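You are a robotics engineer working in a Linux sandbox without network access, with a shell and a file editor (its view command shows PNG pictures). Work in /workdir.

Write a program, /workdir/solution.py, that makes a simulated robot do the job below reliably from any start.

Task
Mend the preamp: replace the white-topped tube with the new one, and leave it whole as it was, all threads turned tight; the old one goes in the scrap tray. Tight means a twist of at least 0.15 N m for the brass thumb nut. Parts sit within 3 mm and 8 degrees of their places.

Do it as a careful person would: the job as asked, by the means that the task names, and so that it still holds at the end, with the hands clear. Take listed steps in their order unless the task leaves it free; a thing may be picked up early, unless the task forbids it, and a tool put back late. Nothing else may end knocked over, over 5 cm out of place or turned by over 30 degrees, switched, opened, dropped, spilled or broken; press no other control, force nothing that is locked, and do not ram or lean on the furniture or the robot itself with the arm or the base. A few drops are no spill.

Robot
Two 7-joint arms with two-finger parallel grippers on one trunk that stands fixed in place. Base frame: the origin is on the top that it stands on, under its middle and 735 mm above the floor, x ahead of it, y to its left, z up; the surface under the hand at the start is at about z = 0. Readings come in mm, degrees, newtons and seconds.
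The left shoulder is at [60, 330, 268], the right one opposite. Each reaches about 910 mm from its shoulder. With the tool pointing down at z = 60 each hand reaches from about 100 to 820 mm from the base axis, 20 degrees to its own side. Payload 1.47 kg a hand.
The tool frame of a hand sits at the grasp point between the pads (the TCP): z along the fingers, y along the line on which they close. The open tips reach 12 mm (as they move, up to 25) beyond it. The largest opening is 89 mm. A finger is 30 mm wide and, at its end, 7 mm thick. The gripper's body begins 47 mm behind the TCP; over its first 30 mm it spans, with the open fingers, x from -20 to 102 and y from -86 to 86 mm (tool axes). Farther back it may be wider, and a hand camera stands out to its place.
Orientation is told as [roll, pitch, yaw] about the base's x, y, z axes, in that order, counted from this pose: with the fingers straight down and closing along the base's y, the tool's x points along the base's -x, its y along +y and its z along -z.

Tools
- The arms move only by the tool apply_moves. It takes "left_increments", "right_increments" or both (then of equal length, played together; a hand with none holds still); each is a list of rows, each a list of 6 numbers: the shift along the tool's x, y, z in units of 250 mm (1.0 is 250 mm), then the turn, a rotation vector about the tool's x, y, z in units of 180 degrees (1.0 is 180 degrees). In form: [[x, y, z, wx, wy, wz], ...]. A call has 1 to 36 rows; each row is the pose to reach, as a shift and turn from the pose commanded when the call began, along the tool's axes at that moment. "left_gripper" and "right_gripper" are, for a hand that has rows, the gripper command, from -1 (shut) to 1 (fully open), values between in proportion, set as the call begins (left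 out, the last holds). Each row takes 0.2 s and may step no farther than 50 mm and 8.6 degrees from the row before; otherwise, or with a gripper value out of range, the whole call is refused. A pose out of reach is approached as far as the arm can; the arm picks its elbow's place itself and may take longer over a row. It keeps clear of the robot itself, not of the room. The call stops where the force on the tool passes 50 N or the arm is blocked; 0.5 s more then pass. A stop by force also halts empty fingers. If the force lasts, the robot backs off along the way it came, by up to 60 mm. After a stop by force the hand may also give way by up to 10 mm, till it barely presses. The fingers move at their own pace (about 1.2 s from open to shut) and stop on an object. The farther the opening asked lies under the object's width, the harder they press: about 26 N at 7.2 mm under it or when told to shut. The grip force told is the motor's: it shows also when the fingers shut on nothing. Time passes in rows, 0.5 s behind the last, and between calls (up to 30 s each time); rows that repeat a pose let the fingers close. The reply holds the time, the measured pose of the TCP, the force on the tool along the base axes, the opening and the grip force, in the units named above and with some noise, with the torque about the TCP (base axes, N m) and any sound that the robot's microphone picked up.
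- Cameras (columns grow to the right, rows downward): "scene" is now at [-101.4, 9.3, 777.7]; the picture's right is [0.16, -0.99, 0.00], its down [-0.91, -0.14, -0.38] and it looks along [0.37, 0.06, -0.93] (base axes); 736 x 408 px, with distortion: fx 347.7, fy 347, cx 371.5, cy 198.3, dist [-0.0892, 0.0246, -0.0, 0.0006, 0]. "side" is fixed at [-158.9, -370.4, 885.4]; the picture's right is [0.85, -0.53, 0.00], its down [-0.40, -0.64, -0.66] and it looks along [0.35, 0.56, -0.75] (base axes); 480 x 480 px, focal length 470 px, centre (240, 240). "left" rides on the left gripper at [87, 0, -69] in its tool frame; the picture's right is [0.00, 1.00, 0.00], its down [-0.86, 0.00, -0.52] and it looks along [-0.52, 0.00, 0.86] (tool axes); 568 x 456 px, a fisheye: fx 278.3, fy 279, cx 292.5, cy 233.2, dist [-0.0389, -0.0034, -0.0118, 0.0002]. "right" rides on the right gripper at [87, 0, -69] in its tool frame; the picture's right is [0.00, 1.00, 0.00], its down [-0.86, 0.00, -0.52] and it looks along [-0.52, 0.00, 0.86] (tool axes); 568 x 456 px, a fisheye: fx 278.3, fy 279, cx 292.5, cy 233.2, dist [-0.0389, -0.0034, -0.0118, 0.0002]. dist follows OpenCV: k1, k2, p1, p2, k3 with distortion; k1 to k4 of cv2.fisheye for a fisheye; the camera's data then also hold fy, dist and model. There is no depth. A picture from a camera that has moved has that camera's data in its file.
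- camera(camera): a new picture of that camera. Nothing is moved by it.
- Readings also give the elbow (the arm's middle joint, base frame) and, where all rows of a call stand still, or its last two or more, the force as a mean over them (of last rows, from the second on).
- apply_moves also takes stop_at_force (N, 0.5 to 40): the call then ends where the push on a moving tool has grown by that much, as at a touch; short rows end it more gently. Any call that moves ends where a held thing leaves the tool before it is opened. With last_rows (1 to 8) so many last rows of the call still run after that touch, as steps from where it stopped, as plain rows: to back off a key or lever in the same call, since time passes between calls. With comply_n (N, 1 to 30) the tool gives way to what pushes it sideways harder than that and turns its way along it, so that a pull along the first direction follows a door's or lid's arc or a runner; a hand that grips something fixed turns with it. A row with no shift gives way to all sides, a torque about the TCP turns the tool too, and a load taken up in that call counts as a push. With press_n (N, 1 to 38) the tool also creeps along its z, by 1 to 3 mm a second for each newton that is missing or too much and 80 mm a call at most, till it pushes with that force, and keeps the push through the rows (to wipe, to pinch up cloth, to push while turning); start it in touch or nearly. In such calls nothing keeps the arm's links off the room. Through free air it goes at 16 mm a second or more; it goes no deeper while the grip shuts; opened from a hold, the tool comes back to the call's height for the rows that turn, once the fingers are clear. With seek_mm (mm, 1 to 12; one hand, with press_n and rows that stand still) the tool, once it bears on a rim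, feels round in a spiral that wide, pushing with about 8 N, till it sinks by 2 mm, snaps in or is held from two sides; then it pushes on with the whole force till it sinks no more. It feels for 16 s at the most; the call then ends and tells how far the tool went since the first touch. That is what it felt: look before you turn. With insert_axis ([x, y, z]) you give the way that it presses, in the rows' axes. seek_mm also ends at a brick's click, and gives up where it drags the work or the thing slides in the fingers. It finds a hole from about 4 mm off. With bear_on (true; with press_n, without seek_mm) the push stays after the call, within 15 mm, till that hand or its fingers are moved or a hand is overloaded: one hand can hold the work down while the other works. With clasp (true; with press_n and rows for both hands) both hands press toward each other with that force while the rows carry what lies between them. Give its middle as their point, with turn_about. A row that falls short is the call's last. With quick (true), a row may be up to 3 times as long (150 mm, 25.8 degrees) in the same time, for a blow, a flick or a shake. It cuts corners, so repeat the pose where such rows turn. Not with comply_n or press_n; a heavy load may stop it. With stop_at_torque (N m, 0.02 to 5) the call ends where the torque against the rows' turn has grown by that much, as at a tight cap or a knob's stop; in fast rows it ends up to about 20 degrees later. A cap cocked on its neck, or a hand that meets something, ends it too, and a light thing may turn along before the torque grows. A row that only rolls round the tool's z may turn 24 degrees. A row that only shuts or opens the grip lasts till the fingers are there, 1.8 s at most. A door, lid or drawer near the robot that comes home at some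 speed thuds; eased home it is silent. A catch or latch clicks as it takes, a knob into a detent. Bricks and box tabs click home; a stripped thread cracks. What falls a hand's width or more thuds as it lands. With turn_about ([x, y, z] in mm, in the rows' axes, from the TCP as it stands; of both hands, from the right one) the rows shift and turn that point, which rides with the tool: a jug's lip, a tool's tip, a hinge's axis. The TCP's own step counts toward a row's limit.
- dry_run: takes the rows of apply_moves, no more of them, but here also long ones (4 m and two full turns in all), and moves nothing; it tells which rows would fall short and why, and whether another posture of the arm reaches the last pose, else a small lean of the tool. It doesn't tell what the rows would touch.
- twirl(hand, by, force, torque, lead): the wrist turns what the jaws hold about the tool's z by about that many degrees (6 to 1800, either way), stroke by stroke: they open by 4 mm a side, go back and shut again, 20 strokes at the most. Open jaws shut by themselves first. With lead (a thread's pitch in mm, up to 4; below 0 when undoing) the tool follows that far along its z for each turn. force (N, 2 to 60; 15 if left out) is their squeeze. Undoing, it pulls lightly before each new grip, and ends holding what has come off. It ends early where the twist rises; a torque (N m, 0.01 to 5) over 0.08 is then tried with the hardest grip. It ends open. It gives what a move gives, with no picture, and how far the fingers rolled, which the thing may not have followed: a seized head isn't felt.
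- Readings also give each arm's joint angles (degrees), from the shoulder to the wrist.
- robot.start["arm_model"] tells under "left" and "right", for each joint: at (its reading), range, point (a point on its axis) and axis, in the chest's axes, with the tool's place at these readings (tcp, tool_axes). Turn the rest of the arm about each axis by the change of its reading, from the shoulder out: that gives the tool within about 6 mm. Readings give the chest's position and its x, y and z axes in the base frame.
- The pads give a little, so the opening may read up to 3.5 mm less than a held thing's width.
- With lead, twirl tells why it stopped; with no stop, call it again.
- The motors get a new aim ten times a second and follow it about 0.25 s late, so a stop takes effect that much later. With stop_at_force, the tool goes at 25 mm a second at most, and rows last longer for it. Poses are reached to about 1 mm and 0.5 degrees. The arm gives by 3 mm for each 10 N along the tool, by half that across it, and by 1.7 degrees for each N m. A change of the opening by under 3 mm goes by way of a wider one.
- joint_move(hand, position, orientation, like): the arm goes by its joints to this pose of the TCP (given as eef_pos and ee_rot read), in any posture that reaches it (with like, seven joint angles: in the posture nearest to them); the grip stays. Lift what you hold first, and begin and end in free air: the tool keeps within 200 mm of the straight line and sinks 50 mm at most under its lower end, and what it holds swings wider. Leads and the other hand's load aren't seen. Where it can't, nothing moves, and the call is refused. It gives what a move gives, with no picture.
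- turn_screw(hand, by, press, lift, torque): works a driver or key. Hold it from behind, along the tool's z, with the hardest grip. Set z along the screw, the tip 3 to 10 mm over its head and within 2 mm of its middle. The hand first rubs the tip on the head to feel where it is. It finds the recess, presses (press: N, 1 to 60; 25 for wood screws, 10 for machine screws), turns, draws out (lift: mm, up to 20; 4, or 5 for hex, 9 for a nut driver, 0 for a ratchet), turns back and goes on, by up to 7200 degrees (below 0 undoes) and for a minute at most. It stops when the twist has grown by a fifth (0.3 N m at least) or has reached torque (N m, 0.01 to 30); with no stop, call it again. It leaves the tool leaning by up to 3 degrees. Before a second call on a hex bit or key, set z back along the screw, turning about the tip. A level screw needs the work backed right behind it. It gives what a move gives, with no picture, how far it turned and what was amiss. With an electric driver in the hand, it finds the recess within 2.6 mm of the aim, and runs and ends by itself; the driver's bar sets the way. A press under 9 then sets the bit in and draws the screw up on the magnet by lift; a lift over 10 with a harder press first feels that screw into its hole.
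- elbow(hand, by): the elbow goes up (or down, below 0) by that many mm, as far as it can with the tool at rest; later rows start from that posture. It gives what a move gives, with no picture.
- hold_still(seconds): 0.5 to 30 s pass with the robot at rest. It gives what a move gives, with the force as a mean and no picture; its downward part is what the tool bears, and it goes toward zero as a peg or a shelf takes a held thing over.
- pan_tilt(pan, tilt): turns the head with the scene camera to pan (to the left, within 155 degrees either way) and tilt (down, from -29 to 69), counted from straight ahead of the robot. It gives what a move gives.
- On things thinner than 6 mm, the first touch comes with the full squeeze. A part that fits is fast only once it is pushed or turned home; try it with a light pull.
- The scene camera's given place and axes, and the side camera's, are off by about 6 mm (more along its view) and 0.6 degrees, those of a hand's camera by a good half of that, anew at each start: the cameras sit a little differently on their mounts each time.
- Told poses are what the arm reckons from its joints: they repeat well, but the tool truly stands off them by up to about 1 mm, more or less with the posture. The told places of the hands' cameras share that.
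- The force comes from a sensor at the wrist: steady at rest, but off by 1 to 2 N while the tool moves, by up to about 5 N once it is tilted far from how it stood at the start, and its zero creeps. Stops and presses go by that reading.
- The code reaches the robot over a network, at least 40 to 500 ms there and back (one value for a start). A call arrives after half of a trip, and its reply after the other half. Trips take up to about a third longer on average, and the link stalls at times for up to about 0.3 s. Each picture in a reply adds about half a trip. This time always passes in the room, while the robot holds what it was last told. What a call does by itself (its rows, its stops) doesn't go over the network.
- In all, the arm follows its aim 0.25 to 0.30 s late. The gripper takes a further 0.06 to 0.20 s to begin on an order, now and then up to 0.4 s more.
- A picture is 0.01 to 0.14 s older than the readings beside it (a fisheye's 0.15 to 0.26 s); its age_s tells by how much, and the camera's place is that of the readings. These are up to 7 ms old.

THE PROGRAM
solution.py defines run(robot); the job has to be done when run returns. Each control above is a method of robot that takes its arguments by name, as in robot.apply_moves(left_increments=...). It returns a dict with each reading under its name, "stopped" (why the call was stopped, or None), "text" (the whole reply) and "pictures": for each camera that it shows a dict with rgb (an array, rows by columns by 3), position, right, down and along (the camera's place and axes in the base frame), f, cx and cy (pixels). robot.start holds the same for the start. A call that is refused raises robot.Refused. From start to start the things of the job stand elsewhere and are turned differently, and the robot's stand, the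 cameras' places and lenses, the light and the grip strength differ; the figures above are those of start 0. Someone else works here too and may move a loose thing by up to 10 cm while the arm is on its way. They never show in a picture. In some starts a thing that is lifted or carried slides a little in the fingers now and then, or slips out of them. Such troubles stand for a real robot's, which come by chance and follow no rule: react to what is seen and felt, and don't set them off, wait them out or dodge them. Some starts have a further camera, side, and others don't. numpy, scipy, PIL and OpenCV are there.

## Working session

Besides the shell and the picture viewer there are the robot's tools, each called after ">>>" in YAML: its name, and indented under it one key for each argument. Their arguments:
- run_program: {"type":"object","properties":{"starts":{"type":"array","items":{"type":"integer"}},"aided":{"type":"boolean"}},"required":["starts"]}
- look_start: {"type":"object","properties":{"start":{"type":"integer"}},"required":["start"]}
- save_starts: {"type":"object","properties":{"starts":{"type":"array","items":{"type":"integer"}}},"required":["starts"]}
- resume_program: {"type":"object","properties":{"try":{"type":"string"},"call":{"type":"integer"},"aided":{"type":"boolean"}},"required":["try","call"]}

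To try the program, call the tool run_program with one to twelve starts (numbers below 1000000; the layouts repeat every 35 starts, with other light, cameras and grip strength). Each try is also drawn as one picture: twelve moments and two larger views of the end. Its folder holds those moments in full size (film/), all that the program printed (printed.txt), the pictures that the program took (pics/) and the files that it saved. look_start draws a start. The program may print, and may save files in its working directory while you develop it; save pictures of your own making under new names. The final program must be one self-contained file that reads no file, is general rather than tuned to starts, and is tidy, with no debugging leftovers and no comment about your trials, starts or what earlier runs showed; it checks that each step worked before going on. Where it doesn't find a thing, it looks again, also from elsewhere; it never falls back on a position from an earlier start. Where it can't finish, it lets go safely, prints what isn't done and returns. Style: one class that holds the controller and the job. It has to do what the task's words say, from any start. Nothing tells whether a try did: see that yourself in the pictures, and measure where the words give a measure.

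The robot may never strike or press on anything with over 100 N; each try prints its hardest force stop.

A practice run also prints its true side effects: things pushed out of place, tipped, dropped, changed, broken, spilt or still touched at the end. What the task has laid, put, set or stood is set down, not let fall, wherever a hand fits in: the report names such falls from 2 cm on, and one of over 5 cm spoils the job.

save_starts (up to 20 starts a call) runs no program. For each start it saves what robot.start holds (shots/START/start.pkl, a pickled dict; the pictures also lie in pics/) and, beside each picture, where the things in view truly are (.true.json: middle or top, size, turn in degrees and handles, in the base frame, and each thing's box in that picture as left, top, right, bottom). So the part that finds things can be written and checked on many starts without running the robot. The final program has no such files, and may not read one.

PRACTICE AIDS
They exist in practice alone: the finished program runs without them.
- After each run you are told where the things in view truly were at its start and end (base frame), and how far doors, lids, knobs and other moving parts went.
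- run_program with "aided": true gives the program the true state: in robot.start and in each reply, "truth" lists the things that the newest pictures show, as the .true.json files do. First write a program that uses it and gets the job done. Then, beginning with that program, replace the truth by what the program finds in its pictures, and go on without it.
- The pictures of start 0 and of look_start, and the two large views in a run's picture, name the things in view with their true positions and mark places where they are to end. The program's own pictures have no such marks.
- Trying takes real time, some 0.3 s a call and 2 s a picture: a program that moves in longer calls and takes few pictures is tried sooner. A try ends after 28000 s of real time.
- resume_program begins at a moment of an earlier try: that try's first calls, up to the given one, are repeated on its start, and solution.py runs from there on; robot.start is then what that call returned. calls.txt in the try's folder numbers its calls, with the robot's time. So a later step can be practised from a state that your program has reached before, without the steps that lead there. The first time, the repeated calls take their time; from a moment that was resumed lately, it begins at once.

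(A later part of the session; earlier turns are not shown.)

View /workdir/v/a.png

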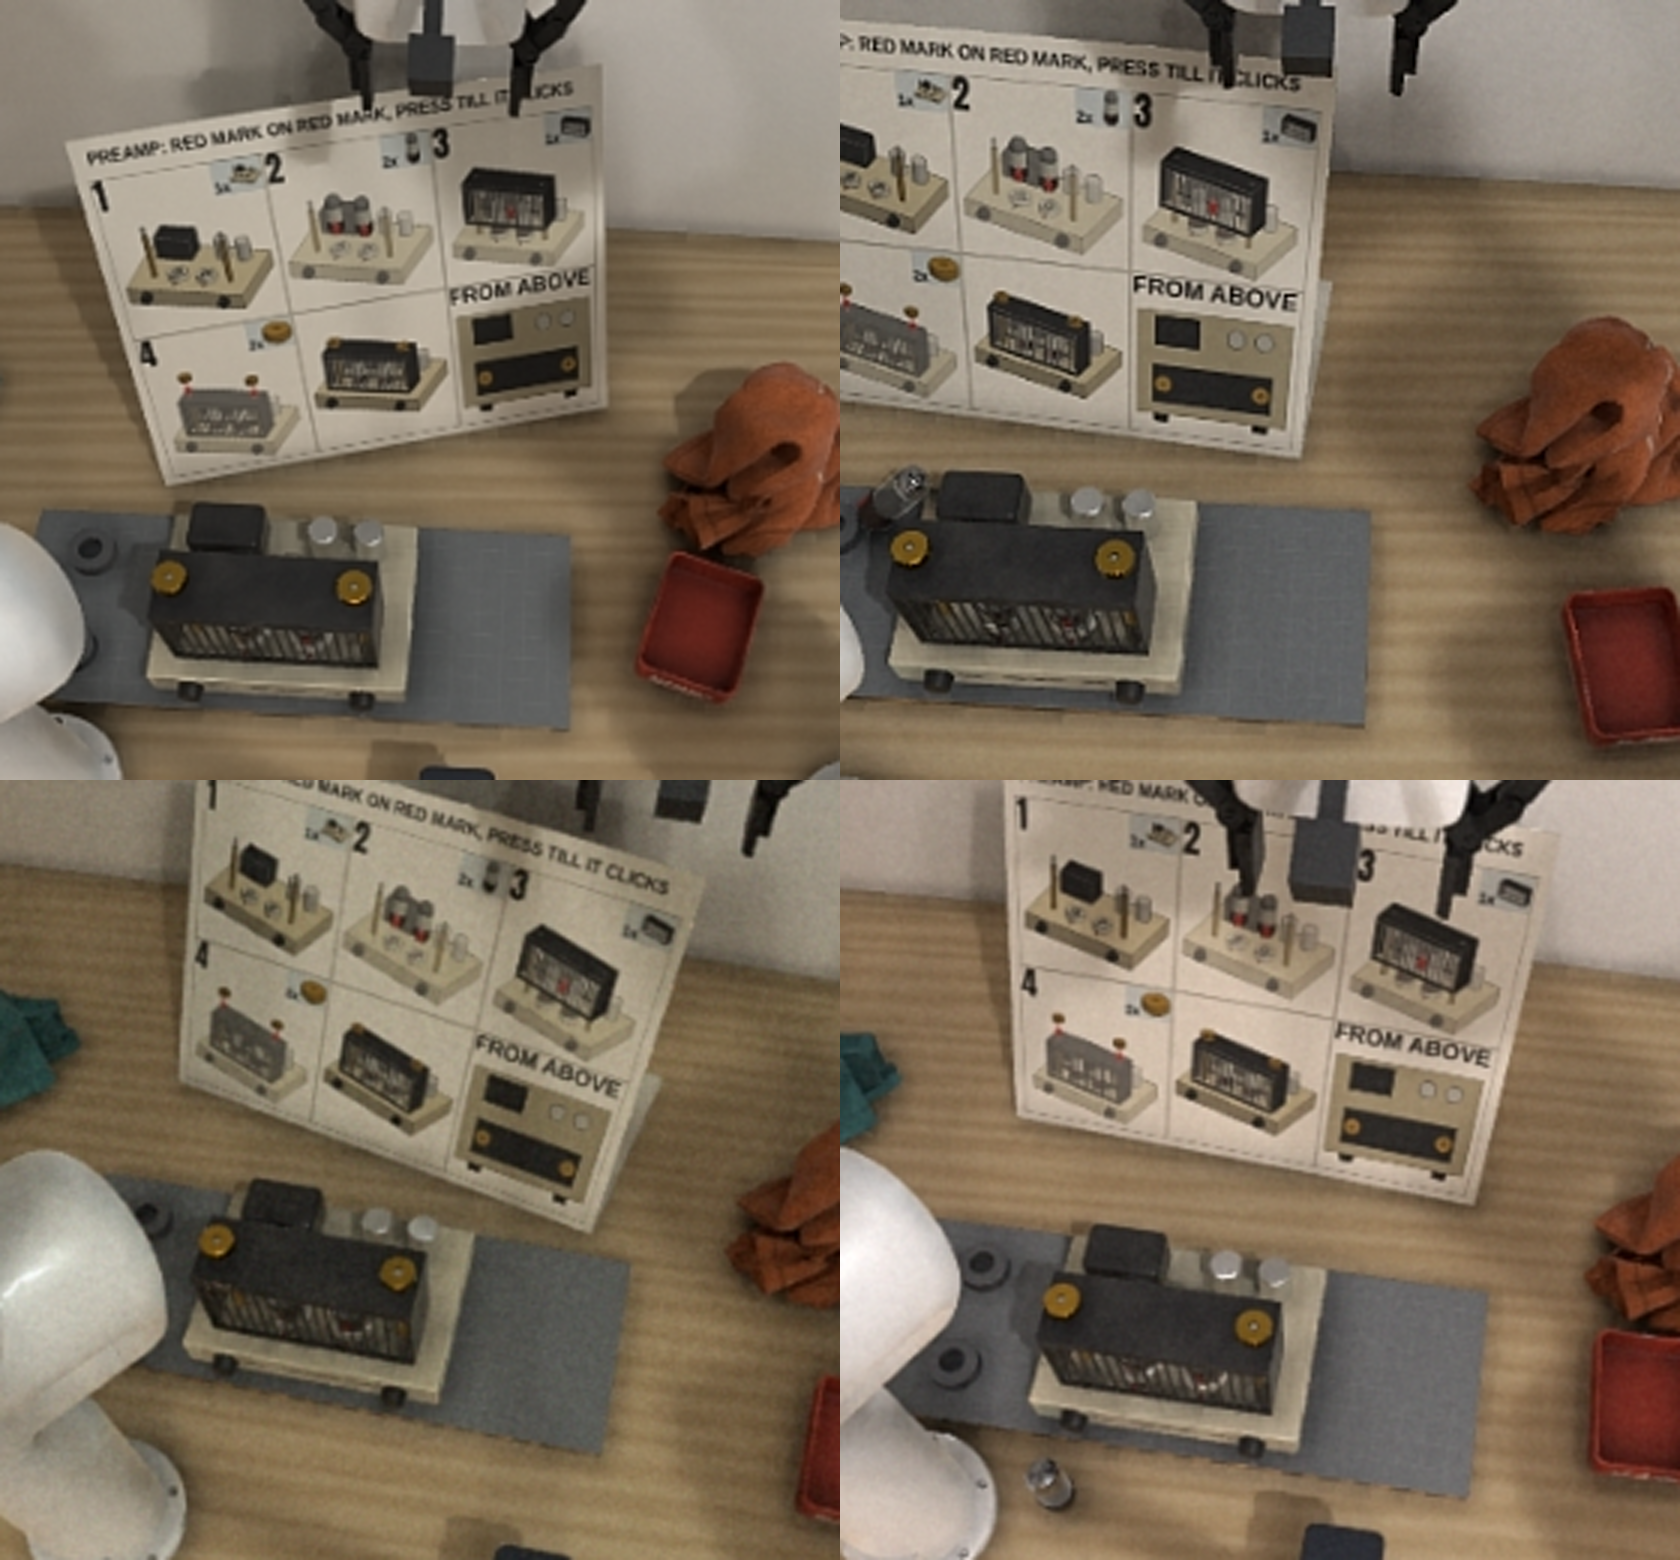

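```bash
cd /workdir; cat > lib.py <<'E'
import numpy as np, cv2, pickle, time
from scipy.spatial.transform import Rotation as Rot
R0=np.diag([-1.,1.,-1.])
def RPY(r=0,p=0,y=0): return Rot.from_euler('xyz',[r,p,y],degrees=True).as_matrix()@R0
def project(pic,P):
    P=np.atleast_2d(np.asarray(P,float))-np.asarray(pic['position'])
    x,y,z=P@np.asarray(pic['right']),P@np.asarray(pic['down']),P@np.asarray(pic['along'])
    fx=pic['f'];fy=pic.get('fy',fx);k=pic.get('dist',np.zeros(5))
    if pic.get('model')=='fisheye':
        r=np.hypot(x,y)+1e-9;t=np.arctan2(r,z);t2=t*t
        s=t*(1+t2*(k[0]+t2*(k[1]+t2*(k[2]+t2*k[3]))))/r
        a,b=x*s,y*s
    else:
        x,y=x/z,y/z;r2=x*x+y*y;s=1+r2*(k[0]+r2*(k[1]+r2*k[4]))
        a=x*s+2*k[2]*x*y+k[3]*(r2+2*x*x);b=y*s+k[2]*(r2+2*y*y)+2*k[3]*x*y
    return np.stack([a*fx+pic['cx'],b*fy+pic['cy']],1)
def rays(pic,uv):
    uv=np.atleast_2d(np.asarray(uv,float))
    fx=pic['f'];fy=pic.get('fy',fx);k=pic.get('dist',np.zeros(5))
    a,b=(uv[:,0]-pic['cx'])/fx,(uv[:,1]-pic['cy'])/fy
    if pic.get('model')=='fisheye':
        d=np.hypot(a,b)+1e-9;t=d.copy()
        for _ in range(12):
            t2=t*t;t=d/(1+t2*(k[0]+t2*(k[1]+t2*(k[2]+t2*k[3]))))
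        v=np.stack([a/d*np.sin(t),b/d*np.sin(t),np.cos(t)],1)
    else:
        x,y=a.copy(),b.copy()
        for _ in range(12):
            r2=x*x+y*y;s=1+r2*(k[0]+r2*(k[1]+r2*k[4]))
            x,y=(a-2*k[2]*x*y-k[3]*(r2+2*x*x))/s,(b-k[2]*(r2+2*y*y)-2*k[3]*x*y)/s
        v=np.stack([x,y,np.ones_like(x)],1);v/=np.linalg.norm(v,axis=1)[:,None]
    return v@np.array([pic['right'],pic['down'],pic['along']],float)
def onplane(pic,uv,z):
    d=rays(pic,uv);p=np.asarray(pic['position'],float)
    return p+d*((z-p[2])/d[:,2])[:,None]
class Ctl:
    def __init__(s,robot):
        s.r=robot;s.last=dict(robot.start);s.n=0;s.pics={}
    def upd(s,rep):
        s.last.update(rep);return rep
    def pose(s,h): return np.array(s.last[h+'_eef_pos'],float),RPY(*s.last[h+'_ee_rot'])
    def rows(s,h,p,R,step=35,ang=7.5):
        p0,Ra=s.pose(h)
        d=Ra.T@(np.asarray(p,float)-p0);w=Rot.from_matrix(Ra.T@R).as_rotvec(degrees=True)
        n=int(max(1,np.ceil(np.linalg.norm(d)/step),np.ceil(np.linalg.norm(w)/ang)))
        return [list(map(float,np.r_[d/250*(i/n),w/180*(i/n)])) for i in range(1,n+1)]
    def move(s,h,p,R=None,g=None,step=35,ang=7.5,hold=0,**kw):
        if R is None: R=s.pose(h)[1]
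        while True:
            rows=s.rows(h,p,R,step,ang);more=len(rows)>36-hold
            rows=rows[:36-hold];rows+=[rows[-1]]*hold
            a={h+'_increments':rows}
            if g is not None: a[h+'_gripper']=g
            rep=s.upd(s.r.apply_moves(**a,**kw))
            print('move',h,np.round(p,1),'->',rep[h+'_eef_pos'],rep[h+'_ee_rot'],'F',rep[h+'_force'],'w',rep[h+'_grip_width'],rep[h+'_grasp_force'],'stop',rep['stopped'],'t',rep['time'])
            if not more or rep['stopped']: return rep
    def look(s,cam,name):
        rep=s.r.camera(camera=cam);p=rep['pictures'][cam]
        p=dict(p);p['state']={k:v for k,v in s.last.items() if k not in('pictures','text','arm_model')};p['truth']=rep.get('truth')
        pickle.dump(p,open(name+'.pkl','wb'));cv2.imwrite(name+'.png',p['rgb'][:,:,::-1]);return p
E
cat > solution.py <<'E'
import sys,os
sys.path.insert(0,'/workdir')
from lib import *
def run(robot):
    print(os.getcwd(),os.listdir('.'))
    c=Ctl(robot)
    print(robot.start.get('truth'))
    r=c.move('right',[300,150,300],RPY(0,0,0))
    print(r['text']);print(r.keys(), r['pictures'].keys())
    c.look('right','a0')
    c.move('right',[260,150,190],RPY(0,0,0));c.look('right','a1')
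    c.move('right',[195,82,170],RPY(0,0,0));c.look('right','a2')
    c.move('right',[195,150,200],RPY(0,0,90));c.look('right','a3')
    c.move('right',[330,130,230],RPY(0,-40,0));c.look('right','a4')
    r=robot.camera(camera='scene');print(r['text'],r.keys())
    print(robot.dry_run(right_increments=c.rows('right',[87,220,100],RPY(0,0,90)))['text'])
E
```

```text
(no output)
```

>>> run_program:
  starts: [0]
  aided: true

```text
start 0: the program ran to its end; ended at 18 s after 12 calls; force stops 0; side effects: none; picture: runs/003_start0/film.png
truly, at the start (base frame, mm): tube cage middle [195.0, 150.0, 81.0], turned -90.0 degrees; tube middle [195.0, 176.0, 77.0], turned -90.0 degrees; tube middle [87.0, 220.0, 37.0], turned 159.0 degrees; brass thumb nut middle [195.0, 218.0, 129.0], turned -90.0 degrees; brass thumb nut middle [195.0, 82.0, 129.0], turned -90.0 degrees; white-topped tube middle [195.0, 124.0, 77.0], turned -90.0 degrees; scrap tray top [229.0, -220.0, 4.0], turned -89.0 degrees; teal band t-shirt middle [405.0, 572.0, 36.0], its own corners (two of the hem, then the upper outer ends) [[326.0, 572.0, 2.0], [398.0, 583.0, 2.0], [452.0, 479.0, 1.0], [350.0, 655.0, 1.0]], the middle of its top edge [487.0, 559.0, 5.0], 19% lying open; preamp leaflet middle [511.0, 132.0, 133.0], turned -94.0 degrees; tube preamp middle [219.0, 150.0, 72.0], turned -90.0 degrees; preamp board middle [225.0, 150.0, 12.0], turned -90.0 degrees
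truly, at the end (base frame, mm): tube cage middle [195.0, 150.0, 81.0], turned -90.0 degrees; tube middle [195.0, 176.0, 77.0], turned -90.0 degrees; tube middle [87.0, 220.0, 37.0], turned 159.0 degrees; brass thumb nut middle [195.0, 218.0, 129.0], turned -90.0 degrees; brass thumb nut middle [195.0, 82.0, 129.0], turned -90.0 degrees; white-topped tube middle [195.0, 124.0, 77.0], turned -90.0 degrees; scrap tray top [229.0, -220.0, 4.0], turned -89.0 degrees; tube preamp middle [219.0, 150.0, 72.0], turned -90.0 degrees; preamp leaflet middle [511.0, 132.0, 133.0], turned -94.0 degrees; preamp board middle [225.0, 150.0, 12.0], turned -90.0 degrees; teal band t-shirt middle [405.0, 572.0, 36.0], its own corners (two of the hem, then the upper outer ends) [[326.0, 572.0, 2.0], [398.0, 583.0, 2.0], [452.0, 479.0, 1.0], [350.0, 655.0, 1.0]], the middle of its top edge [487.0, 559.0, 5.0], 19% lying open; scrap tray middle [229.0, -220.0, 14.0], turned -89.0 degrees; orange band t-shirt middle [395.0, -272.0, 36.0], its own corners (two of the hem, then the upper outer ends) [[474.0, -273.0, 2.0], [402.0, -283.0, 2.0], [348.0, -180.0, 1.0], [450.0, -355.0, 1.0]], the middle of its top edge [313.0, -259.0, 5.0], 19% lying open
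t', 'centre': [511.0, 132.0, 133.0], 'size': [420.0, 193.0, 265.0], 'yaw': -94.0, 'tilt': 0, 'foot_top_z': [0.0, 265.0]}, {'name': 'tube preamp', 'centre': [219.0, 150.0, 72.0], 'size': [210.0, 162.0, 126.0], 'yaw': -90.0, 'tilt': 0, 'foot_top_z': [9.0, 135.0]}, {'name': 'preamp board', 'centre': [225.0, 150.0, 12.0], 'size': [480.0, 180.0, 23.0], 'yaw': -90.0, 'tilt': 0, 'foot_top_z': [0.0, 23.0]}]
move right [300 150 300] -> [300.4, 150.6, 300.6] [-0.2, -0.1, -0.1] F [-0.4, 0.3, 0.2] w 88.8 0.0 stop None t 1.9
time: 1.9
left_eef_pos: [365.4, 488.8, 389.2]
left_ee_rot: [0.2, -0.1, -0.1]
left_force: [0.3, -0.2, -0.2]
left_moment: [0.03, 0.04, 0.0]
left_grip_width: 88.8
left_grasp_force: 0.1
left_joint angles: [-57.1, -27.2, 21.5, 114.1, 9.5, 91.2, 142.2]
left_elbow: [26.9, 244.0, 551.0]
right_eef_pos: [300.4, 150.6, 300.6]
right_ee_rot: [-0.2, -0.1, -0.1]
right_force: [-0.4, 0.3, 0.2]
right_moment: [-0.04, -0.06, 0.0]
right_grip_width: 88.8
right_grasp_force: 0.0
right_joint angles: [54.9, 11.8, 9.7, 90.6, -2.2, 77.9, -115.0]
right_elbow: [116.0, -234.0, 543.9]
right joints allow a turn about the tool's z of: [290.0, -60.0]
chest position: [0.1, -0.0, 267.9]
chest axes: [[1.0, 0.0, 0.0], [0.0, 1.0, 0.0], [0.0, 0.0, 1.0]]
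head pan, tilt: [9.0, 67.8]
dict_keys(['stopped', 'text', 'time', 'left_eef_pos', 'left_ee_rot', 'left_force', 'left_moment', 'left_grip_width', 'left_grasp_force', 'left_joint angles', 'left_elbow', 'right_eef_pos', 'right_ee_rot', 'right_force', 'right_moment', 'right_grip_width', 'right_grasp_force', 'right_joint angles', 'right_elbow', "right joints allow a turn about the tool's z of", 'chest position', 'chest axes', 'head pan, tilt', 'truth', 'pictures']) dict_keys([])
move right [260 150 190] -> [259.3, 150.3, 189.6] [0.1, 0.2, 0.0] F [-0.3, 0.2, -0.1] w 88.8 0.0 stop None t 4.7
move right [195  82 170] -> [195.3, 81.1, 169.9] [0.3, 0.1, 0.0] F [-0.2, 0.0, 0.0] w 88.8 0.1 stop None t 7.0
move right [195 150 200] -> [194.6, 150.6, 200.2] [-0.5, 0.2, 90.1] F [-0.3, 0.2, -0.3] w 88.8 0.0 stop None t 11.7
move right [330 130 230] -> [330.9, 129.7, 227.8] [0.3, -39.5, -0.4] F [-0.2, 0.1, -0.3] w 88.8 0.0 stop None t 16.2
taken dict_keys(['stopped', 'text', 'taken', 'truth', 'pictures'])
right hand would fall short: row 9, 10, 11, 12, 13 (row 9: the arm would meet the other arm; short by 24.0 mm and 8.0 degrees; no clear posture reaches the last pose from here; it does with the tool turned by [21.0, 21.0, 0.0] degrees about the base axes)
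```

```bash
cd /workdir; ls -R runs | head -50; head -c 600 runs/003_start0/printed.txt; cat runs/003_start0/calls.txt | cut -c1-200; ls
```

```text
runs:
003_start0

runs/003_start0:
a0.pkl
a0.png
a1.pkl
a1.png
a2.pkl
a2.png
a3.pkl
a3.png
a4.pkl
a4.png
calls.txt
film
film.png
pics
printed.txt
solution.py

runs/003_start0/film:
00_0s.png
01_0s.png
02_5s.png
03_5s.png
04_12s.png
05_12s.png
06_17s.png
07_17s.png
08_17s.png
09_17s.png
10_18s.png
11_18s.png

runs/003_start0/pics:
000_left.json
000_left.png
000_right.json
000_right.png
000_scene.json
000_scene.png
000_side.json
000_side.png
002_right.json
002_right.png
004_right.json
004_right.png
007_right.json
007_right.png
/workdir/runs/003_start0 ['.link', 'solution.py', 'printed.txt', 'pics']
[{'name': 'tube cage', 'centre': [195.0, 150.0, 81.0], 'size': [166.0, 56.0, 84.0], 'yaw': -90.0, 'tilt': 0, 'foot_top_z': [39.0, 123.0]}, {'name': 'tube', 'centre': [195.0, 176.0, 77.0], 'size': [30.0, 30.0, 74.0], 'yaw': -90.0, 'tilt': 0, 'foot_top_z': [40.0, 114.0]}, {'name': 'tube', 'centre': [87.0, 220.0, 37.0], 'size': [30.0, 30.0, 74.0], 'yaw': 159.0, 'tilt': 0, 'foot_top_z': [0.0, 74.0]}, {'name': 'brass thumb nut', 'centre': [195.0, 218.0, 129.0], 'size': [25.0, 25.0, 13.0], 'yaw': -90.0, 'tilt': 0, 'foot_top_z':1 1.9 s apply_moves
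2 2.4 s camera
3 4.7 s apply_moves
4 5.1 s camera
5 7.0 s apply_moves
6 7.6 s camera
7 11.7 s apply_moves
8 12.2 s camera
9 16.2 s apply_moves
10 16.8 s camera
11 17.5 s camera
12 18.2 s dry_run
__pycache__
lib.py
pics
runs
shots
solution.py
start0
summ.py
summ2.py
v
```

```bash
cd /workdir; cat > mont.py <<'E'
import sys,cv2,numpy as np
out,cols,sc=sys.argv[1],int(sys.argv[2]),float(sys.argv[3])
ims=[cv2.imread(f) for f in sys.argv[4:]]
ims=[cv2.resize(i,None,fx=sc,fy=sc,interpolation=cv2.INTER_CUBIC if sc>1 else cv2.INTER_AREA) for i in ims]
H=max(i.shape[0] for i in ims);W=max(i.shape[1] for i in ims)
o=np.zeros((H*((len(ims)+cols-1)//cols),W*cols,3),np.uint8)
for k,(i,f) in enumerate(zip(ims,sys.argv[4:])):
    i=i.copy();cv2.putText(i,f[-28:],(4,14),0,.45,(0,255,255),1)
    o[k//cols*H:k//cols*H+i.shape[0],k%cols*W:k%cols*W+i.shape[1]]=i
cv2.imwrite(out,o)
E
python3 mont.py v/a.png 2 1.7 runs/003_start0/a[1-4].png
```

```text
(no output)
```

View /workdir/v/a.png

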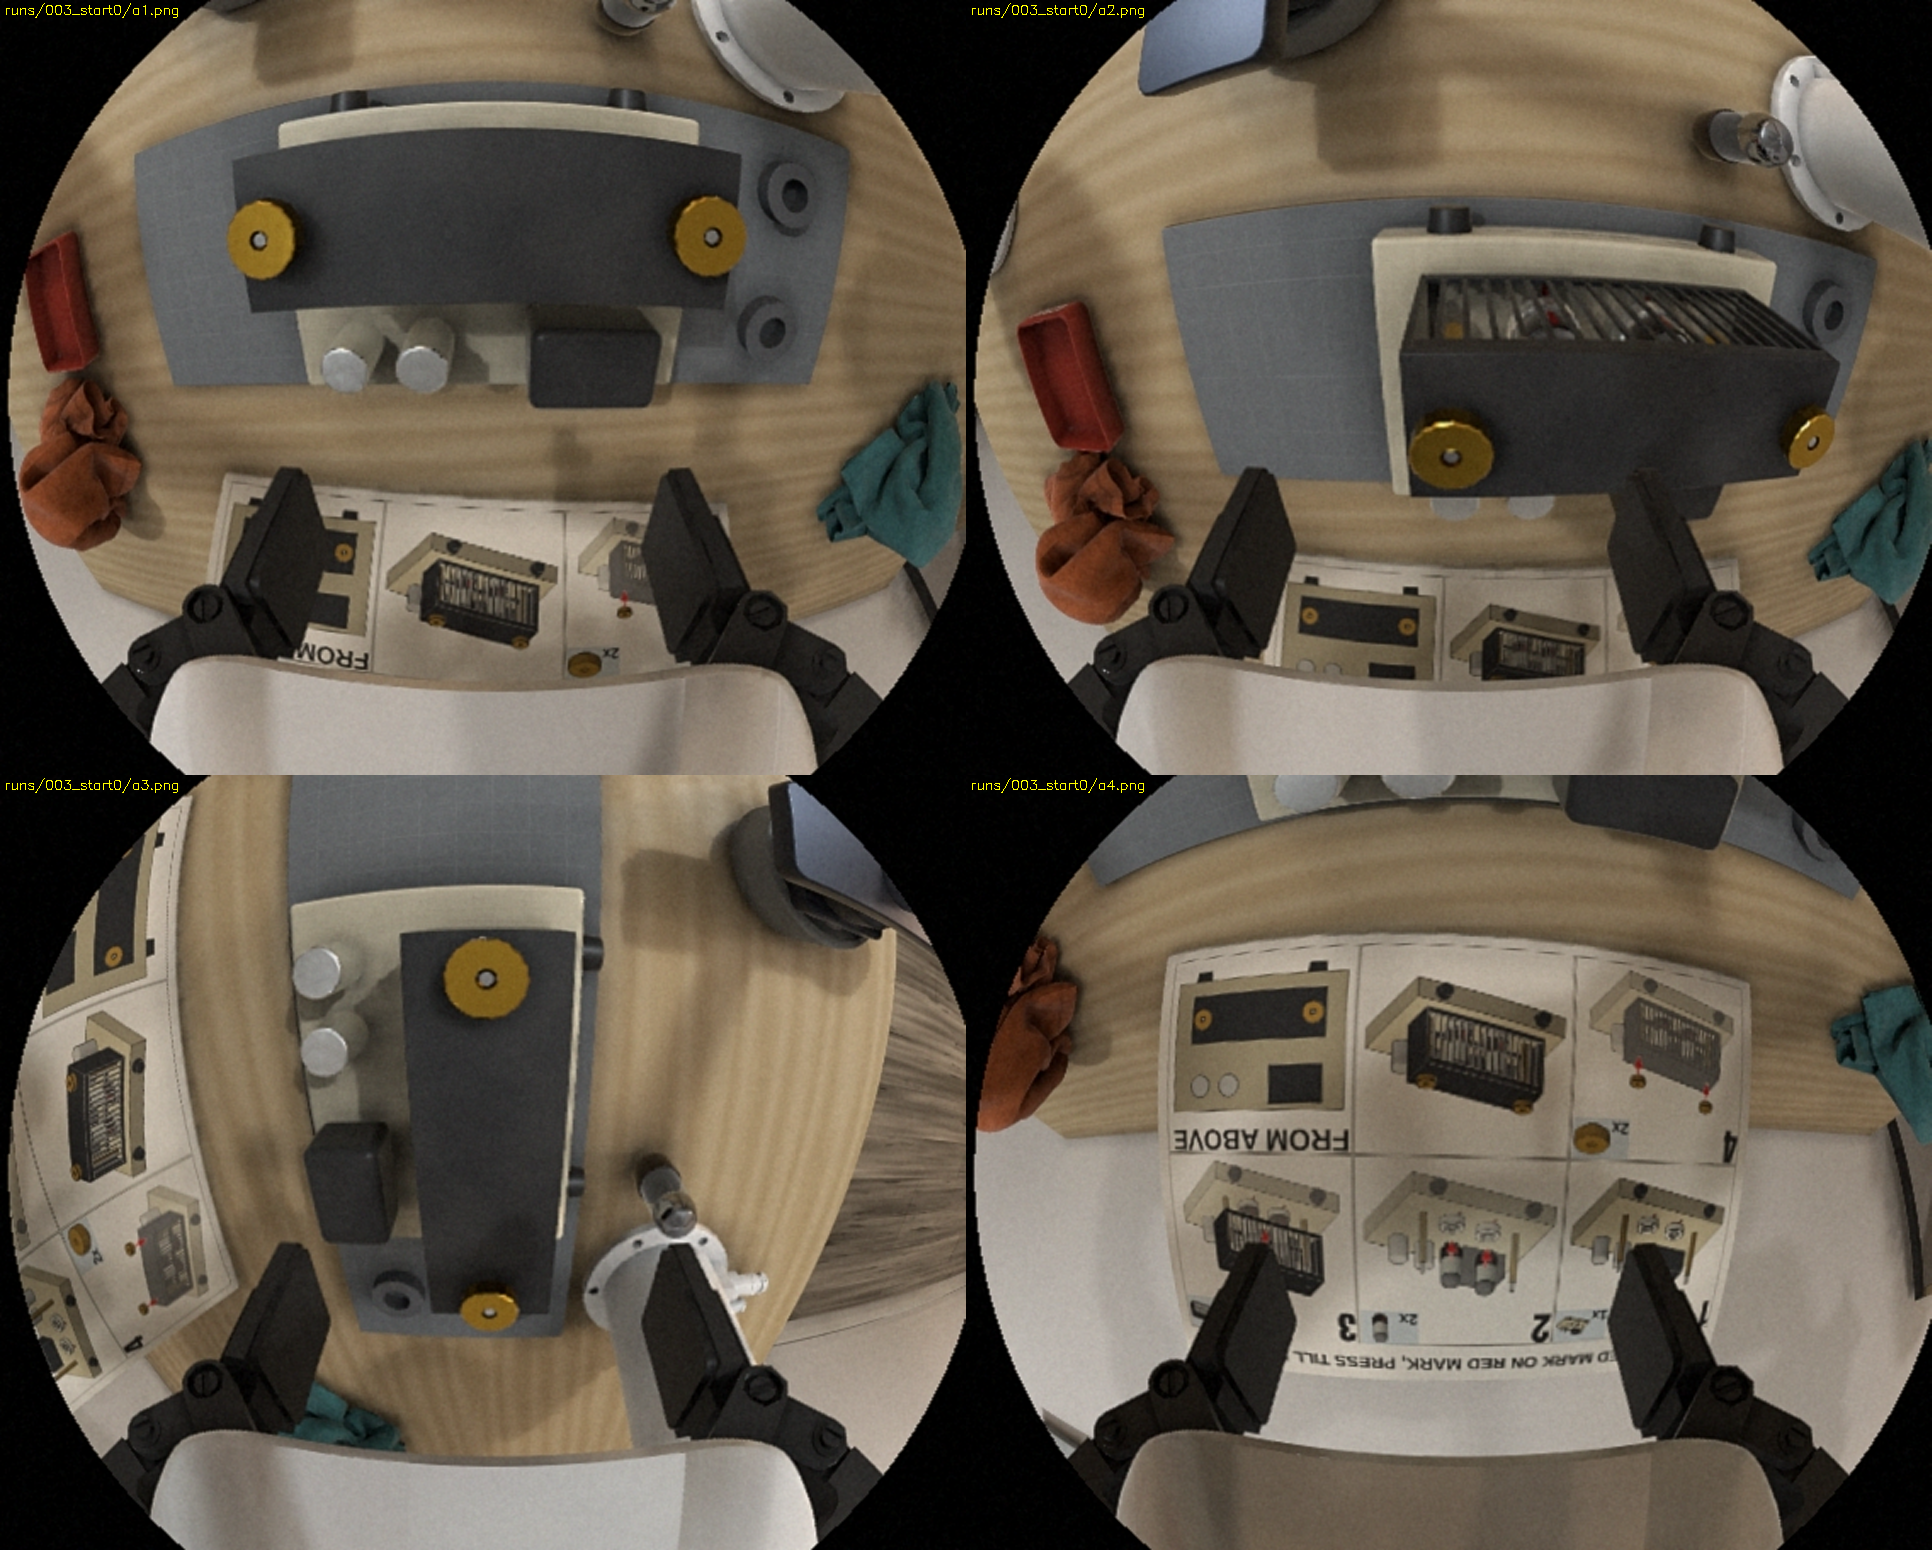

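```bash
cd /workdir; cat > solution.py <<'E'
import sys,os
sys.path.insert(0,'/workdir')
from lib import *
G=lambda w: w/89*2-1
def short(r): print('\n'.join(l for l in r['text'].split('\n') if not l.startswith(('left','chest','head'))))
def run(robot):
    c=Ctl(robot)
    c.move('right',[300,-50,300],RPY(0,0,0))
    for w in [89,70,50,35,25,12,0]:
        c.move('right',[230,-90,35],RPY(0,0,0),g=G(w),hold=3)
        c.move('right',[230,-90,5],RPY(0,0,0),step=2,stop_at_force=3)
    c.move('right',[230,-90,200],RPY(0,0,0),g=G(40))
    c.move('right',[195,82,180],RPY(0,0,0),hold=2)
    c.move('right',[195,82,149],RPY(0,0,0),step=5,hold=2,stop_at_force=5)
    c.look('right','b0')
    r=c.upd(robot.twirl(hand='right',by=-1800,force=15,lead=-1.0));short(r)
    print([t for t in r['truth'] if 'nut' in t['name']])
    c.look('right','b1')
E
```

```text
(no output)
```

>>> run_program:
  starts: [0]
  aided: true

```text
start 0: the program ran to its end; ended at 103 s after 21 calls; force stops 0; side effects: none; picture: runs/004_start0/film.png
truly, at the start (base frame, mm): tube cage middle [195.0, 150.0, 81.0], turned -90.0 degrees; tube middle [195.0, 176.0, 77.0], turned -90.0 degrees; tube middle [87.0, 220.0, 37.0], turned 159.0 degrees; brass thumb nut middle [195.0, 218.0, 129.0], turned -90.0 degrees; brass thumb nut middle [195.0, 82.0, 129.0], turned -90.0 degrees; white-topped tube middle [195.0, 124.0, 77.0], turned -90.0 degrees; scrap tray top [229.0, -220.0, 4.0], turned -89.0 degrees; teal band t-shirt middle [405.0, 572.0, 36.0], its own corners (two of the hem, then the upper outer ends) [[326.0, 572.0, 2.0], [398.0, 583.0, 2.0], [452.0, 479.0, 1.0], [350.0, 655.0, 1.0]], the middle of its top edge [487.0, 559.0, 5.0], 19% lying open; preamp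 leaflet middle [511.0, 132.0, 133.0], turned -94.0 degrees; tube preamp middle [219.0, 150.0, 72.0], turned -90.0 degrees; preamp board middle [225.0, 150.0, 12.0], turned -90.0 degrees
truly, at the end (base frame, mm): tube cage middle [195.0, 150.0, 81.0], turned -90.0 degrees; tube middle [195.0, 176.0, 77.0], turned -90.0 degrees; tube middle [87.0, 220.0, 37.0], turned 159.0 degrees; brass thumb nut middle [195.0, 218.0, 129.0], turned -90.0 degrees; brass thumb nut middle [195.0, 82.0, 132.0], turned -50.0 degrees; white-topped tube middle [195.0, 124.0, 77.0], turned -90.0 degrees; scrap tray top [229.0, -220.0, 4.0], turned -89.0 degrees; tube preamp middle [219.0, 150.0, 72.0], turned -90.0 degrees; preamp board middle [225.0, 150.0, 12.0], turned -90.0 degrees; preamp leaflet middle [511.0, 132.0, 133.0], turned -94.0 degrees; scrap tray middle [229.0, -220.0, 14.0], turned -89.0 degrees; teal band t-shirt middle [405.0, 572.0, 36.0], its own corners (two of the hem, then the upper outer ends) [[326.0, 572.0, 2.0], [398.0, 583.0, 2.0], [452.0, 479.0, 1.0], [350.0, 655.0, 1.0]], the middle of its top edge [487.0, 559.0, 5.0], 19% lying open; orange band t-shirt middle [395.0, -272.0, 36.0], its own corners (two of the hem, then the upper outer ends) [[474.0, -273.0, 2.0], [402.0, -283.0, 2.0], [348.0, -180.0, 1.0], [450.0, -355.0, 1.0]], the middle of its top edge [313.0, -259.0, 5.0], 19% lying open
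 [231.1, -90.2, 35.0] [-0.3, 0.1, 0.1] F [-0.4, 0.0, -0.2] w 34.8 0.1 stop None t 17.8
move right [230 -90   5] -> [230.7, -89.9, 33.2] [-0.2, 0.1, 0.0] F [-0.1, -0.2, 0.4] w 34.8 0.0 stop stopped in row 3 (right hand): the force on the tool changed by as much as was asked; the commanded pose now lies on the row's line, as far along as the tool got t 19.4
move right [230 -90  35] -> [230.0, -89.7, 35.0] [-0.3, 0.1, 0.1] F [0.1, 0.4, 0.0] w 24.8 0.1 stop None t 21.6
move right [230 -90   5] -> [229.8, -89.5, 33.8] [-0.2, 0.1, 0.1] F [0.0, 0.1, 0.2] w 24.8 0.1 stop stopped in row 3 (right hand): the force on the tool changed by as much as was asked; the commanded pose now lies on the row's line, as far along as the tool got t 23.2
move right [230 -90  35] -> [230.0, -90.5, 34.8] [0.3, -0.3, 0.1] F [-0.2, 0.6, 0.0] w 11.8 0.0 stop None t 25.1
move right [230 -90   5] -> [230.1, -90.5, 34.0] [0.3, -0.3, 0.1] F [0.2, 0.1, 0.4] w 11.8 0.1 stop stopped in row 3 (right hand): the force on the tool changed by as much as was asked; the commanded pose now lies on the row's line, as far along as the tool got t 26.8
move right [230 -90  35] -> [230.1, -90.4, 34.8] [-0.2, 0.1, -0.4] F [0.3, 0.0, -0.1] w 0.0 20.7 stop None t 28.7
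move right [230 -90   5] -> [229.9, -90.5, 33.2] [-0.3, 0.1, -0.4] F [0.1, -0.1, 0.6] w 0.0 21.0 stop stopped in row 3 (right hand): the force on the tool changed by as much as was asked; the commanded pose now lies on the row's line, as far along as the tool got t 30.4
move right [230 -90 200] -> [229.8, -90.3, 199.1] [0.3, 0.2, 0.0] F [-0.1, 0.5, -0.4] w 40.0 0.1 stop None t 32.5
move right [195  82 180] -> [194.9, 82.1, 180.5] [0.0, -0.2, 0.5] F [-0.1, 0.4, -0.5] w 40.0 0.0 stop None t 35.1
move right [195  82 149] -> [194.9, 81.4, 149.2] [0.0, -0.3, 0.0] F [-0.2, 0.3, 0.0] w 40.0 0.0 stop None t 38.0
time: 101.8
right_eef_pos: [194.4, 81.6, 151.6]
right_ee_rot: [-0.7, 0.2, 40.2]
right_force: [-0.5, 0.2, 0.4]
right_mean force: [-0.45, 0.24, 0.27]
right_moment: [-0.01, -0.08, 0.01]
right_grip_width: 38.1
right_grasp_force: 0.1
right_joint angles: [43.1, -1.0, 28.9, 131.2, 0.0, 50.2, -148.2]
right_elbow: [72.8, -283.1, 562.0]
fingers rolled: -760.0
strokes: 5
[{'name': 'brass thumb nut', 'centre': [195.0, 218.0, 129.0], 'size': [25.0, 25.0, 13.0], 'yaw': -90.0, 'tilt': 0, 'foot_top_z': [123.0, 136.0]}, {'name': 'brass thumb nut', 'centre': [195.0, 82.0, 132.0], 'size': [25.0, 25.0, 13.0], 'yaw': -50.0, 'tilt': 0, 'foot_top_z': [125.0, 138.0]}]
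```

```bash
cd /workdir; cut -c1-130 runs/004_start0/printed.txt | head -16; cat runs/004_start0/calls.txt | tail -5;  python3 mont.py v/a.png 2 1.5 runs/004_start0/b[01].png
```

```text
move right [300 -50 300] -> [300.3, -49.7, 300.1] [-0.1, -0.1, -0.1] F [-0.2, 0.2, -0.1] w 88.8 0.0 stop None t 1.9
move right [230 -90  35] -> [228.8, -90.1, 35.3] [0.1, 0.2, 0.0] F [-0.3, 0.0, 0.1] w 88.8 0.0 stop None t 5.1
move right [230 -90   5] -> [230.2, -89.5, 20.8] [0.2, 0.2, 0.0] F [-0.7, 0.0, 1.2] w 88.8 0.0 stop stopped in row 10 (right hand)
move right [230 -90  35] -> [229.5, -90.4, 34.7] [-0.2, -0.4, 0.0] F [-0.2, 0.3, 0.0] w 69.9 0.0 stop None t 10.1
move right [230 -90   5] -> [229.4, -90.2, 27.4] [-0.2, -0.3, 0.0] F [0.1, 0.1, 0.8] w 69.9 0.3 stop stopped in row 6 (right hand)
move right [230 -90  35] -> [229.8, -89.7, 34.7] [0.2, 0.2, 0.0] F [-0.2, 0.2, -0.1] w 50.0 0.0 stop None t 14.1
move right [230 -90   5] -> [229.9, -90.4, 31.3] [0.3, 0.2, 0.1] F [-0.2, 0.0, 0.6] w 50.0 0.1 stop stopped in row 4 (right hand):
move right [230 -90  35] -> [231.1, -90.2, 35.0] [-0.3, 0.1, 0.1] F [-0.4, 0.0, -0.2] w 34.8 0.1 stop None t 17.8
move right [230 -90   5] -> [230.7, -89.9, 33.2] [-0.2, 0.1, 0.0] F [-0.1, -0.2, 0.4] w 34.8 0.0 stop stopped in row 3 (right hand
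move right [230 -90  35] -> [230.0, -89.7, 35.0] [-0.3, 0.1, 0.1] F [0.1, 0.4, 0.0] w 24.8 0.1 stop None t 21.6
move right [230 -90   5] -> [229.8, -89.5, 33.8] [-0.2, 0.1, 0.1] F [0.0, 0.1, 0.2] w 24.8 0.1 stop stopped in row 3 (right hand):
move right [230 -90  35] -> [230.0, -90.5, 34.8] [0.3, -0.3, 0.1] F [-0.2, 0.6, 0.0] w 11.8 0.0 stop None t 25.1
move right [230 -90   5] -> [230.1, -90.5, 34.0] [0.3, -0.3, 0.1] F [0.2, 0.1, 0.4] w 11.8 0.1 stop stopped in row 3 (right hand):
move right [230 -90  35] -> [230.1, -90.4, 34.8] [-0.2, 0.1, -0.4] F [0.3, 0.0, -0.1] w 0.0 20.7 stop None t 28.7
move right [230 -90   5] -> [229.9, -90.5, 33.2] [-0.3, 0.1, -0.4] F [0.1, -0.1, 0.6] w 0.0 21.0 stop stopped in row 3 (right hand
move right [230 -90 200] -> [229.8, -90.3, 199.1] [0.3, 0.2, 0.0] F [-0.1, 0.5, -0.4] w 40.0 0.1 stop None t 32.5
17 35.1 s apply_moves
18 38.0 s apply_moves
19 38.5 s camera
20 101.8 s twirl
21 102.4 s camera
```

View /workdir/v/a.png

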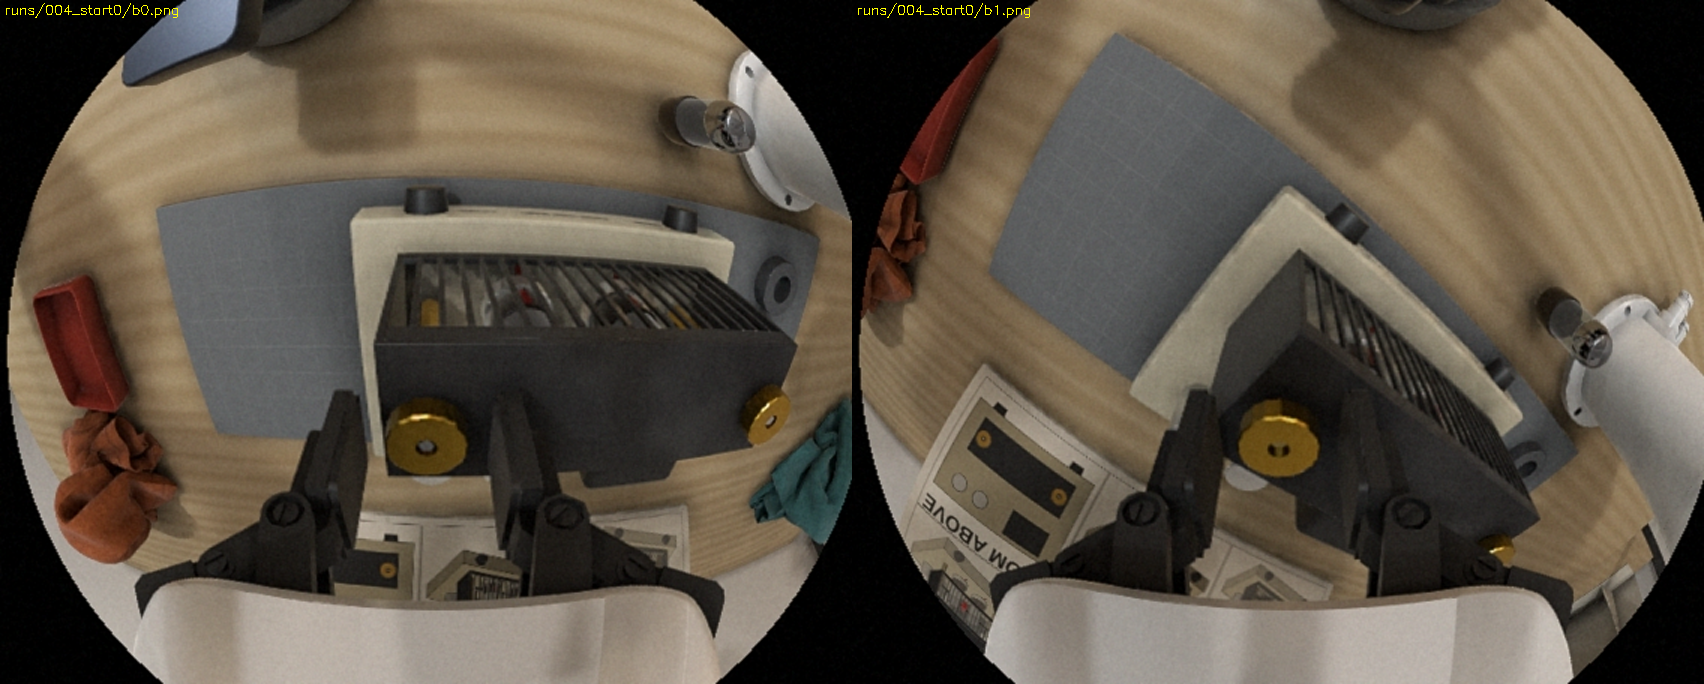

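```bash
cd /workdir; cat >> lib.py <<'E'
G=lambda w: w/89*2-1
def short(r,h='right'):
    o='left' if h=='right' else 'right'
    print(' | '.join(l for l in r['text'].split('\n') if not l.startswith((o,'chest','head',h+'_elbow'))))
def tr(r,key): print('   TRUTH',[(t['name'],t.get('centre'),t.get('yaw'),t.get('tilt')) for t in r['truth'] if key in t['name'] and 'preamp' not in t['name']])
E
cat > solution.py <<'E'
import sys,os
sys.path.insert(0,'/workdir')
from lib import *
def run(robot):
    c=Ctl(robot)
    c.upd(robot.hold_still(seconds=0.5))
    for k in range(6):
        r=c.upd(robot.twirl(hand='right',by=-1800,force=15,lead=-1.0));short(r);tr(r,'nut')
        c.look('right',f'b{k}')
        if r['right_grasp_force']>3: break
    p,R=c.pose('right')
    r=c.move('right',p+[0,0,30],R,step=5);tr(r,'nut')
    c.look('right','c0')
E
```

```text
(no output)
```

>>> resume_program:
  try: "004_start0"
  call: 21
  aided: true

```text
start 0: the program ran to its end; ended at 231 s after 7 calls; force stops 0; side effects: preamp nut1 is still touched; picture: runs/005_start0/film.png
truly, at the start (base frame, mm): tube cage middle [195.0, 150.0, 81.0], turned -90.0 degrees; tube middle [195.0, 176.0, 77.0], turned -90.0 degrees; tube middle [87.0, 220.0, 37.0], turned 159.0 degrees; brass thumb nut middle [195.0, 218.0, 129.0], turned -90.0 degrees; brass thumb nut middle [195.0, 82.0, 129.0], turned -90.0 degrees; white-topped tube middle [195.0, 124.0, 77.0], turned -90.0 degrees; scrap tray top [229.0, -220.0, 4.0], turned -89.0 degrees; teal band t-shirt middle [405.0, 572.0, 36.0], its own corners (two of the hem, then the upper outer ends) [[326.0, 572.0, 2.0], [398.0, 583.0, 2.0], [452.0, 479.0, 1.0], [350.0, 655.0, 1.0]], the middle of its top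 edge [487.0, 559.0, 5.0], 19% lying open; preamp leaflet middle [511.0, 132.0, 133.0], turned -94.0 degrees; tube preamp middle [219.0, 150.0, 72.0], turned -90.0 degrees; preamp board middle [225.0, 150.0, 12.0], turned -90.0 degrees
truly, at the end (base frame, mm): tube cage middle [195.0, 150.0, 81.0], turned -90.0 degrees; tube middle [195.0, 176.0, 77.0], turned -90.0 degrees; tube middle [87.0, 220.0, 37.0], turned 159.0 degrees; brass thumb nut middle [195.0, 218.0, 129.0], turned -90.0 degrees; brass thumb nut middle [195.0, 82.0, 170.0], turned -52.0 degrees; white-topped tube middle [195.0, 124.0, 77.0], turned -90.0 degrees; scrap tray top [229.0, -220.0, 4.0], turned -89.0 degrees; tube preamp middle [219.0, 150.0, 72.0], turned -90.0 degrees; preamp board middle [225.0, 150.0, 12.0], turned -90.0 degrees; preamp leaflet middle [511.0, 132.0, 133.0], turned -94.0 degrees; scrap tray middle [229.0, -220.0, 14.0], turned -89.0 degrees; teal band t-shirt middle [405.0, 572.0, 36.0], its own corners (two of the hem, then the upper outer ends) [[326.0, 572.0, 2.0], [398.0, 583.0, 2.0], [452.0, 479.0, 1.0], [350.0, 655.0, 1.0]], the middle of its top edge [487.0, 559.0, 5.0], 19% lying open; orange band t-shirt middle [395.0, -272.0, 36.0], its own corners (two of the hem, then the upper outer ends) [[474.0, -273.0, 2.0], [402.0, -283.0, 2.0], [348.0, -180.0, 1.0], [450.0, -355.0, 1.0]], the middle of its top edge [313.0, -259.0, 5.0], 19% lying open
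time: 180.2 | right_eef_pos: [194.5, 81.4, 153.8] | right_ee_rot: [0.0, -0.5, 40.1] | right_force: [-0.2, 0.1, 0.2] | right_mean force: [-0.14, 0.1, 0.02] | right_moment: [0.01, -0.02, 0.0] | right_grip_width: 37.7 | right_grasp_force: 0.1 | right_joint angles: [39.7, -2.0, 32.1, 132.0, 1.0, 49.4, -148.9] | fingers rolled: -900.0 | strokes: 6
   TRUTH [('brass thumb nut', [195.0, 218.0, 129.0], -90.0, 0), ('brass thumb nut', [195.0, 82.0, 134.0], 129.0, 0)]
time: 226.9 | right_eef_pos: [194.2, 81.7, 160.9] | right_ee_rot: [0.4, -0.4, 40.3] | right_force: [-0.3, -0.3, -0.6] | right_moment: [0.06, -0.03, 0.0] | right_grip_width: 24.8 | right_grasp_force: 26.0 | right_joint angles: [40.1, -2.8, 31.5, 131.5, 2.1, 50.4, -150.0] | fingers rolled: -540.0 | strokes: 4 | stopped: it has come off its thread and is still held
   TRUTH [('brass thumb nut', [195.0, 218.0, 129.0], -90.0, 0), ('brass thumb nut', [195.0, 82.0, 141.0], -52.0, 0)]
move right [194.2  81.7 190.9] -> [194.7, 81.5, 190.5] [0.4, -0.4, 40.3] F [0.3, -0.1, -0.5] w 24.8 25.9 stop None t 229.9
   TRUTH [('brass thumb nut', [195.0, 218.0, 129.0], -90.0, 0), ('brass thumb nut', [195.0, 82.0, 170.0], -52.0, 0)]
```

```bash
cd /workdir; cat runs/005_start0/calls.txt | tail -8; cat > solution.py <<'E'
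import sys,os
sys.path.insert(0,'/workdir')
from lib import *
def run(robot):
    c=Ctl(robot)
    c.upd(robot.hold_still(seconds=0.5))
    c.move('right',[290,-50,190],RPY(0,0,40))
    c.move('right',[290,-50,45],RPY(0,0,40))
    r=c.move('right',[290,-50,28],RPY(0,0,40),step=2,stop_at_force=3);tr(r,'nut')
    p,R=c.pose('right')
    c.move('right',p,R,g=G(40),hold=3)
    r=c.move('right',p+[0,0,40],R);c.look('right','c1');tr(r,'nut')
    c.move('right',[290,-50,190],R)
    c.move('right',[195,218,190],RPY(0,0,60),hold=2)
    c.look('right','c2')
    c.move('right',[195,218,150],RPY(0,0,60),step=5,hold=2,stop_at_force=5)
    for k in range(6):
        r=c.upd(robot.twirl(hand='right',by=-1800,force=15,lead=-1.0));short(r);tr(r,'nut')
        if r['right_grasp_force']>3: break
    p,R=c.pose('right')
    r=c.move('right',p+[0,0,30],R,step=5);tr(r,'nut')
    c.move('right',[290,0,190],RPY(0,0,40))
    c.move('right',[290,0,45],RPY(0,0,40))
    r=c.move('right',[290,0,28],RPY(0,0,40),step=2,stop_at_force=3);tr(r,'nut')
    p,R=c.pose('right')
    c.move('right',p,R,g=G(40),hold=3)
    r=c.move('right',p+[0,0,150],R);tr(r,'nut')
    c.move('right',[260,150,190],RPY(0,0,0),g=1);c.look('right','c3')
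    c.move('right',[195,150,180],RPY(0,0,90),g=G(75),hold=2);c.look('right','c4')
    c.move('right',[195,150,122],RPY(0,0,90),step=8,hold=2,stop_at_force=5)
    p,R=c.pose('right')
    c.move('right',p,R,g=-1,hold=6);c.look('right','c5')
    r=c.move('right',p+[0,0,20],R,step=2,stop_at_force=15);tr(r,'cage')
    r=c.move('right',p+[0,0,115],R,step=5,stop_at_force=15);tr(r,'cage')
    c.look('right','c6');c.look('scene','c7');c.look('left','c8')
E
```

```text
21 102.4 s camera
22 104.3 s hold_still
23 180.2 s twirl
24 180.7 s camera
25 226.9 s twirl
26 227.4 s camera
27 229.9 s apply_moves
28 230.4 s camera
```

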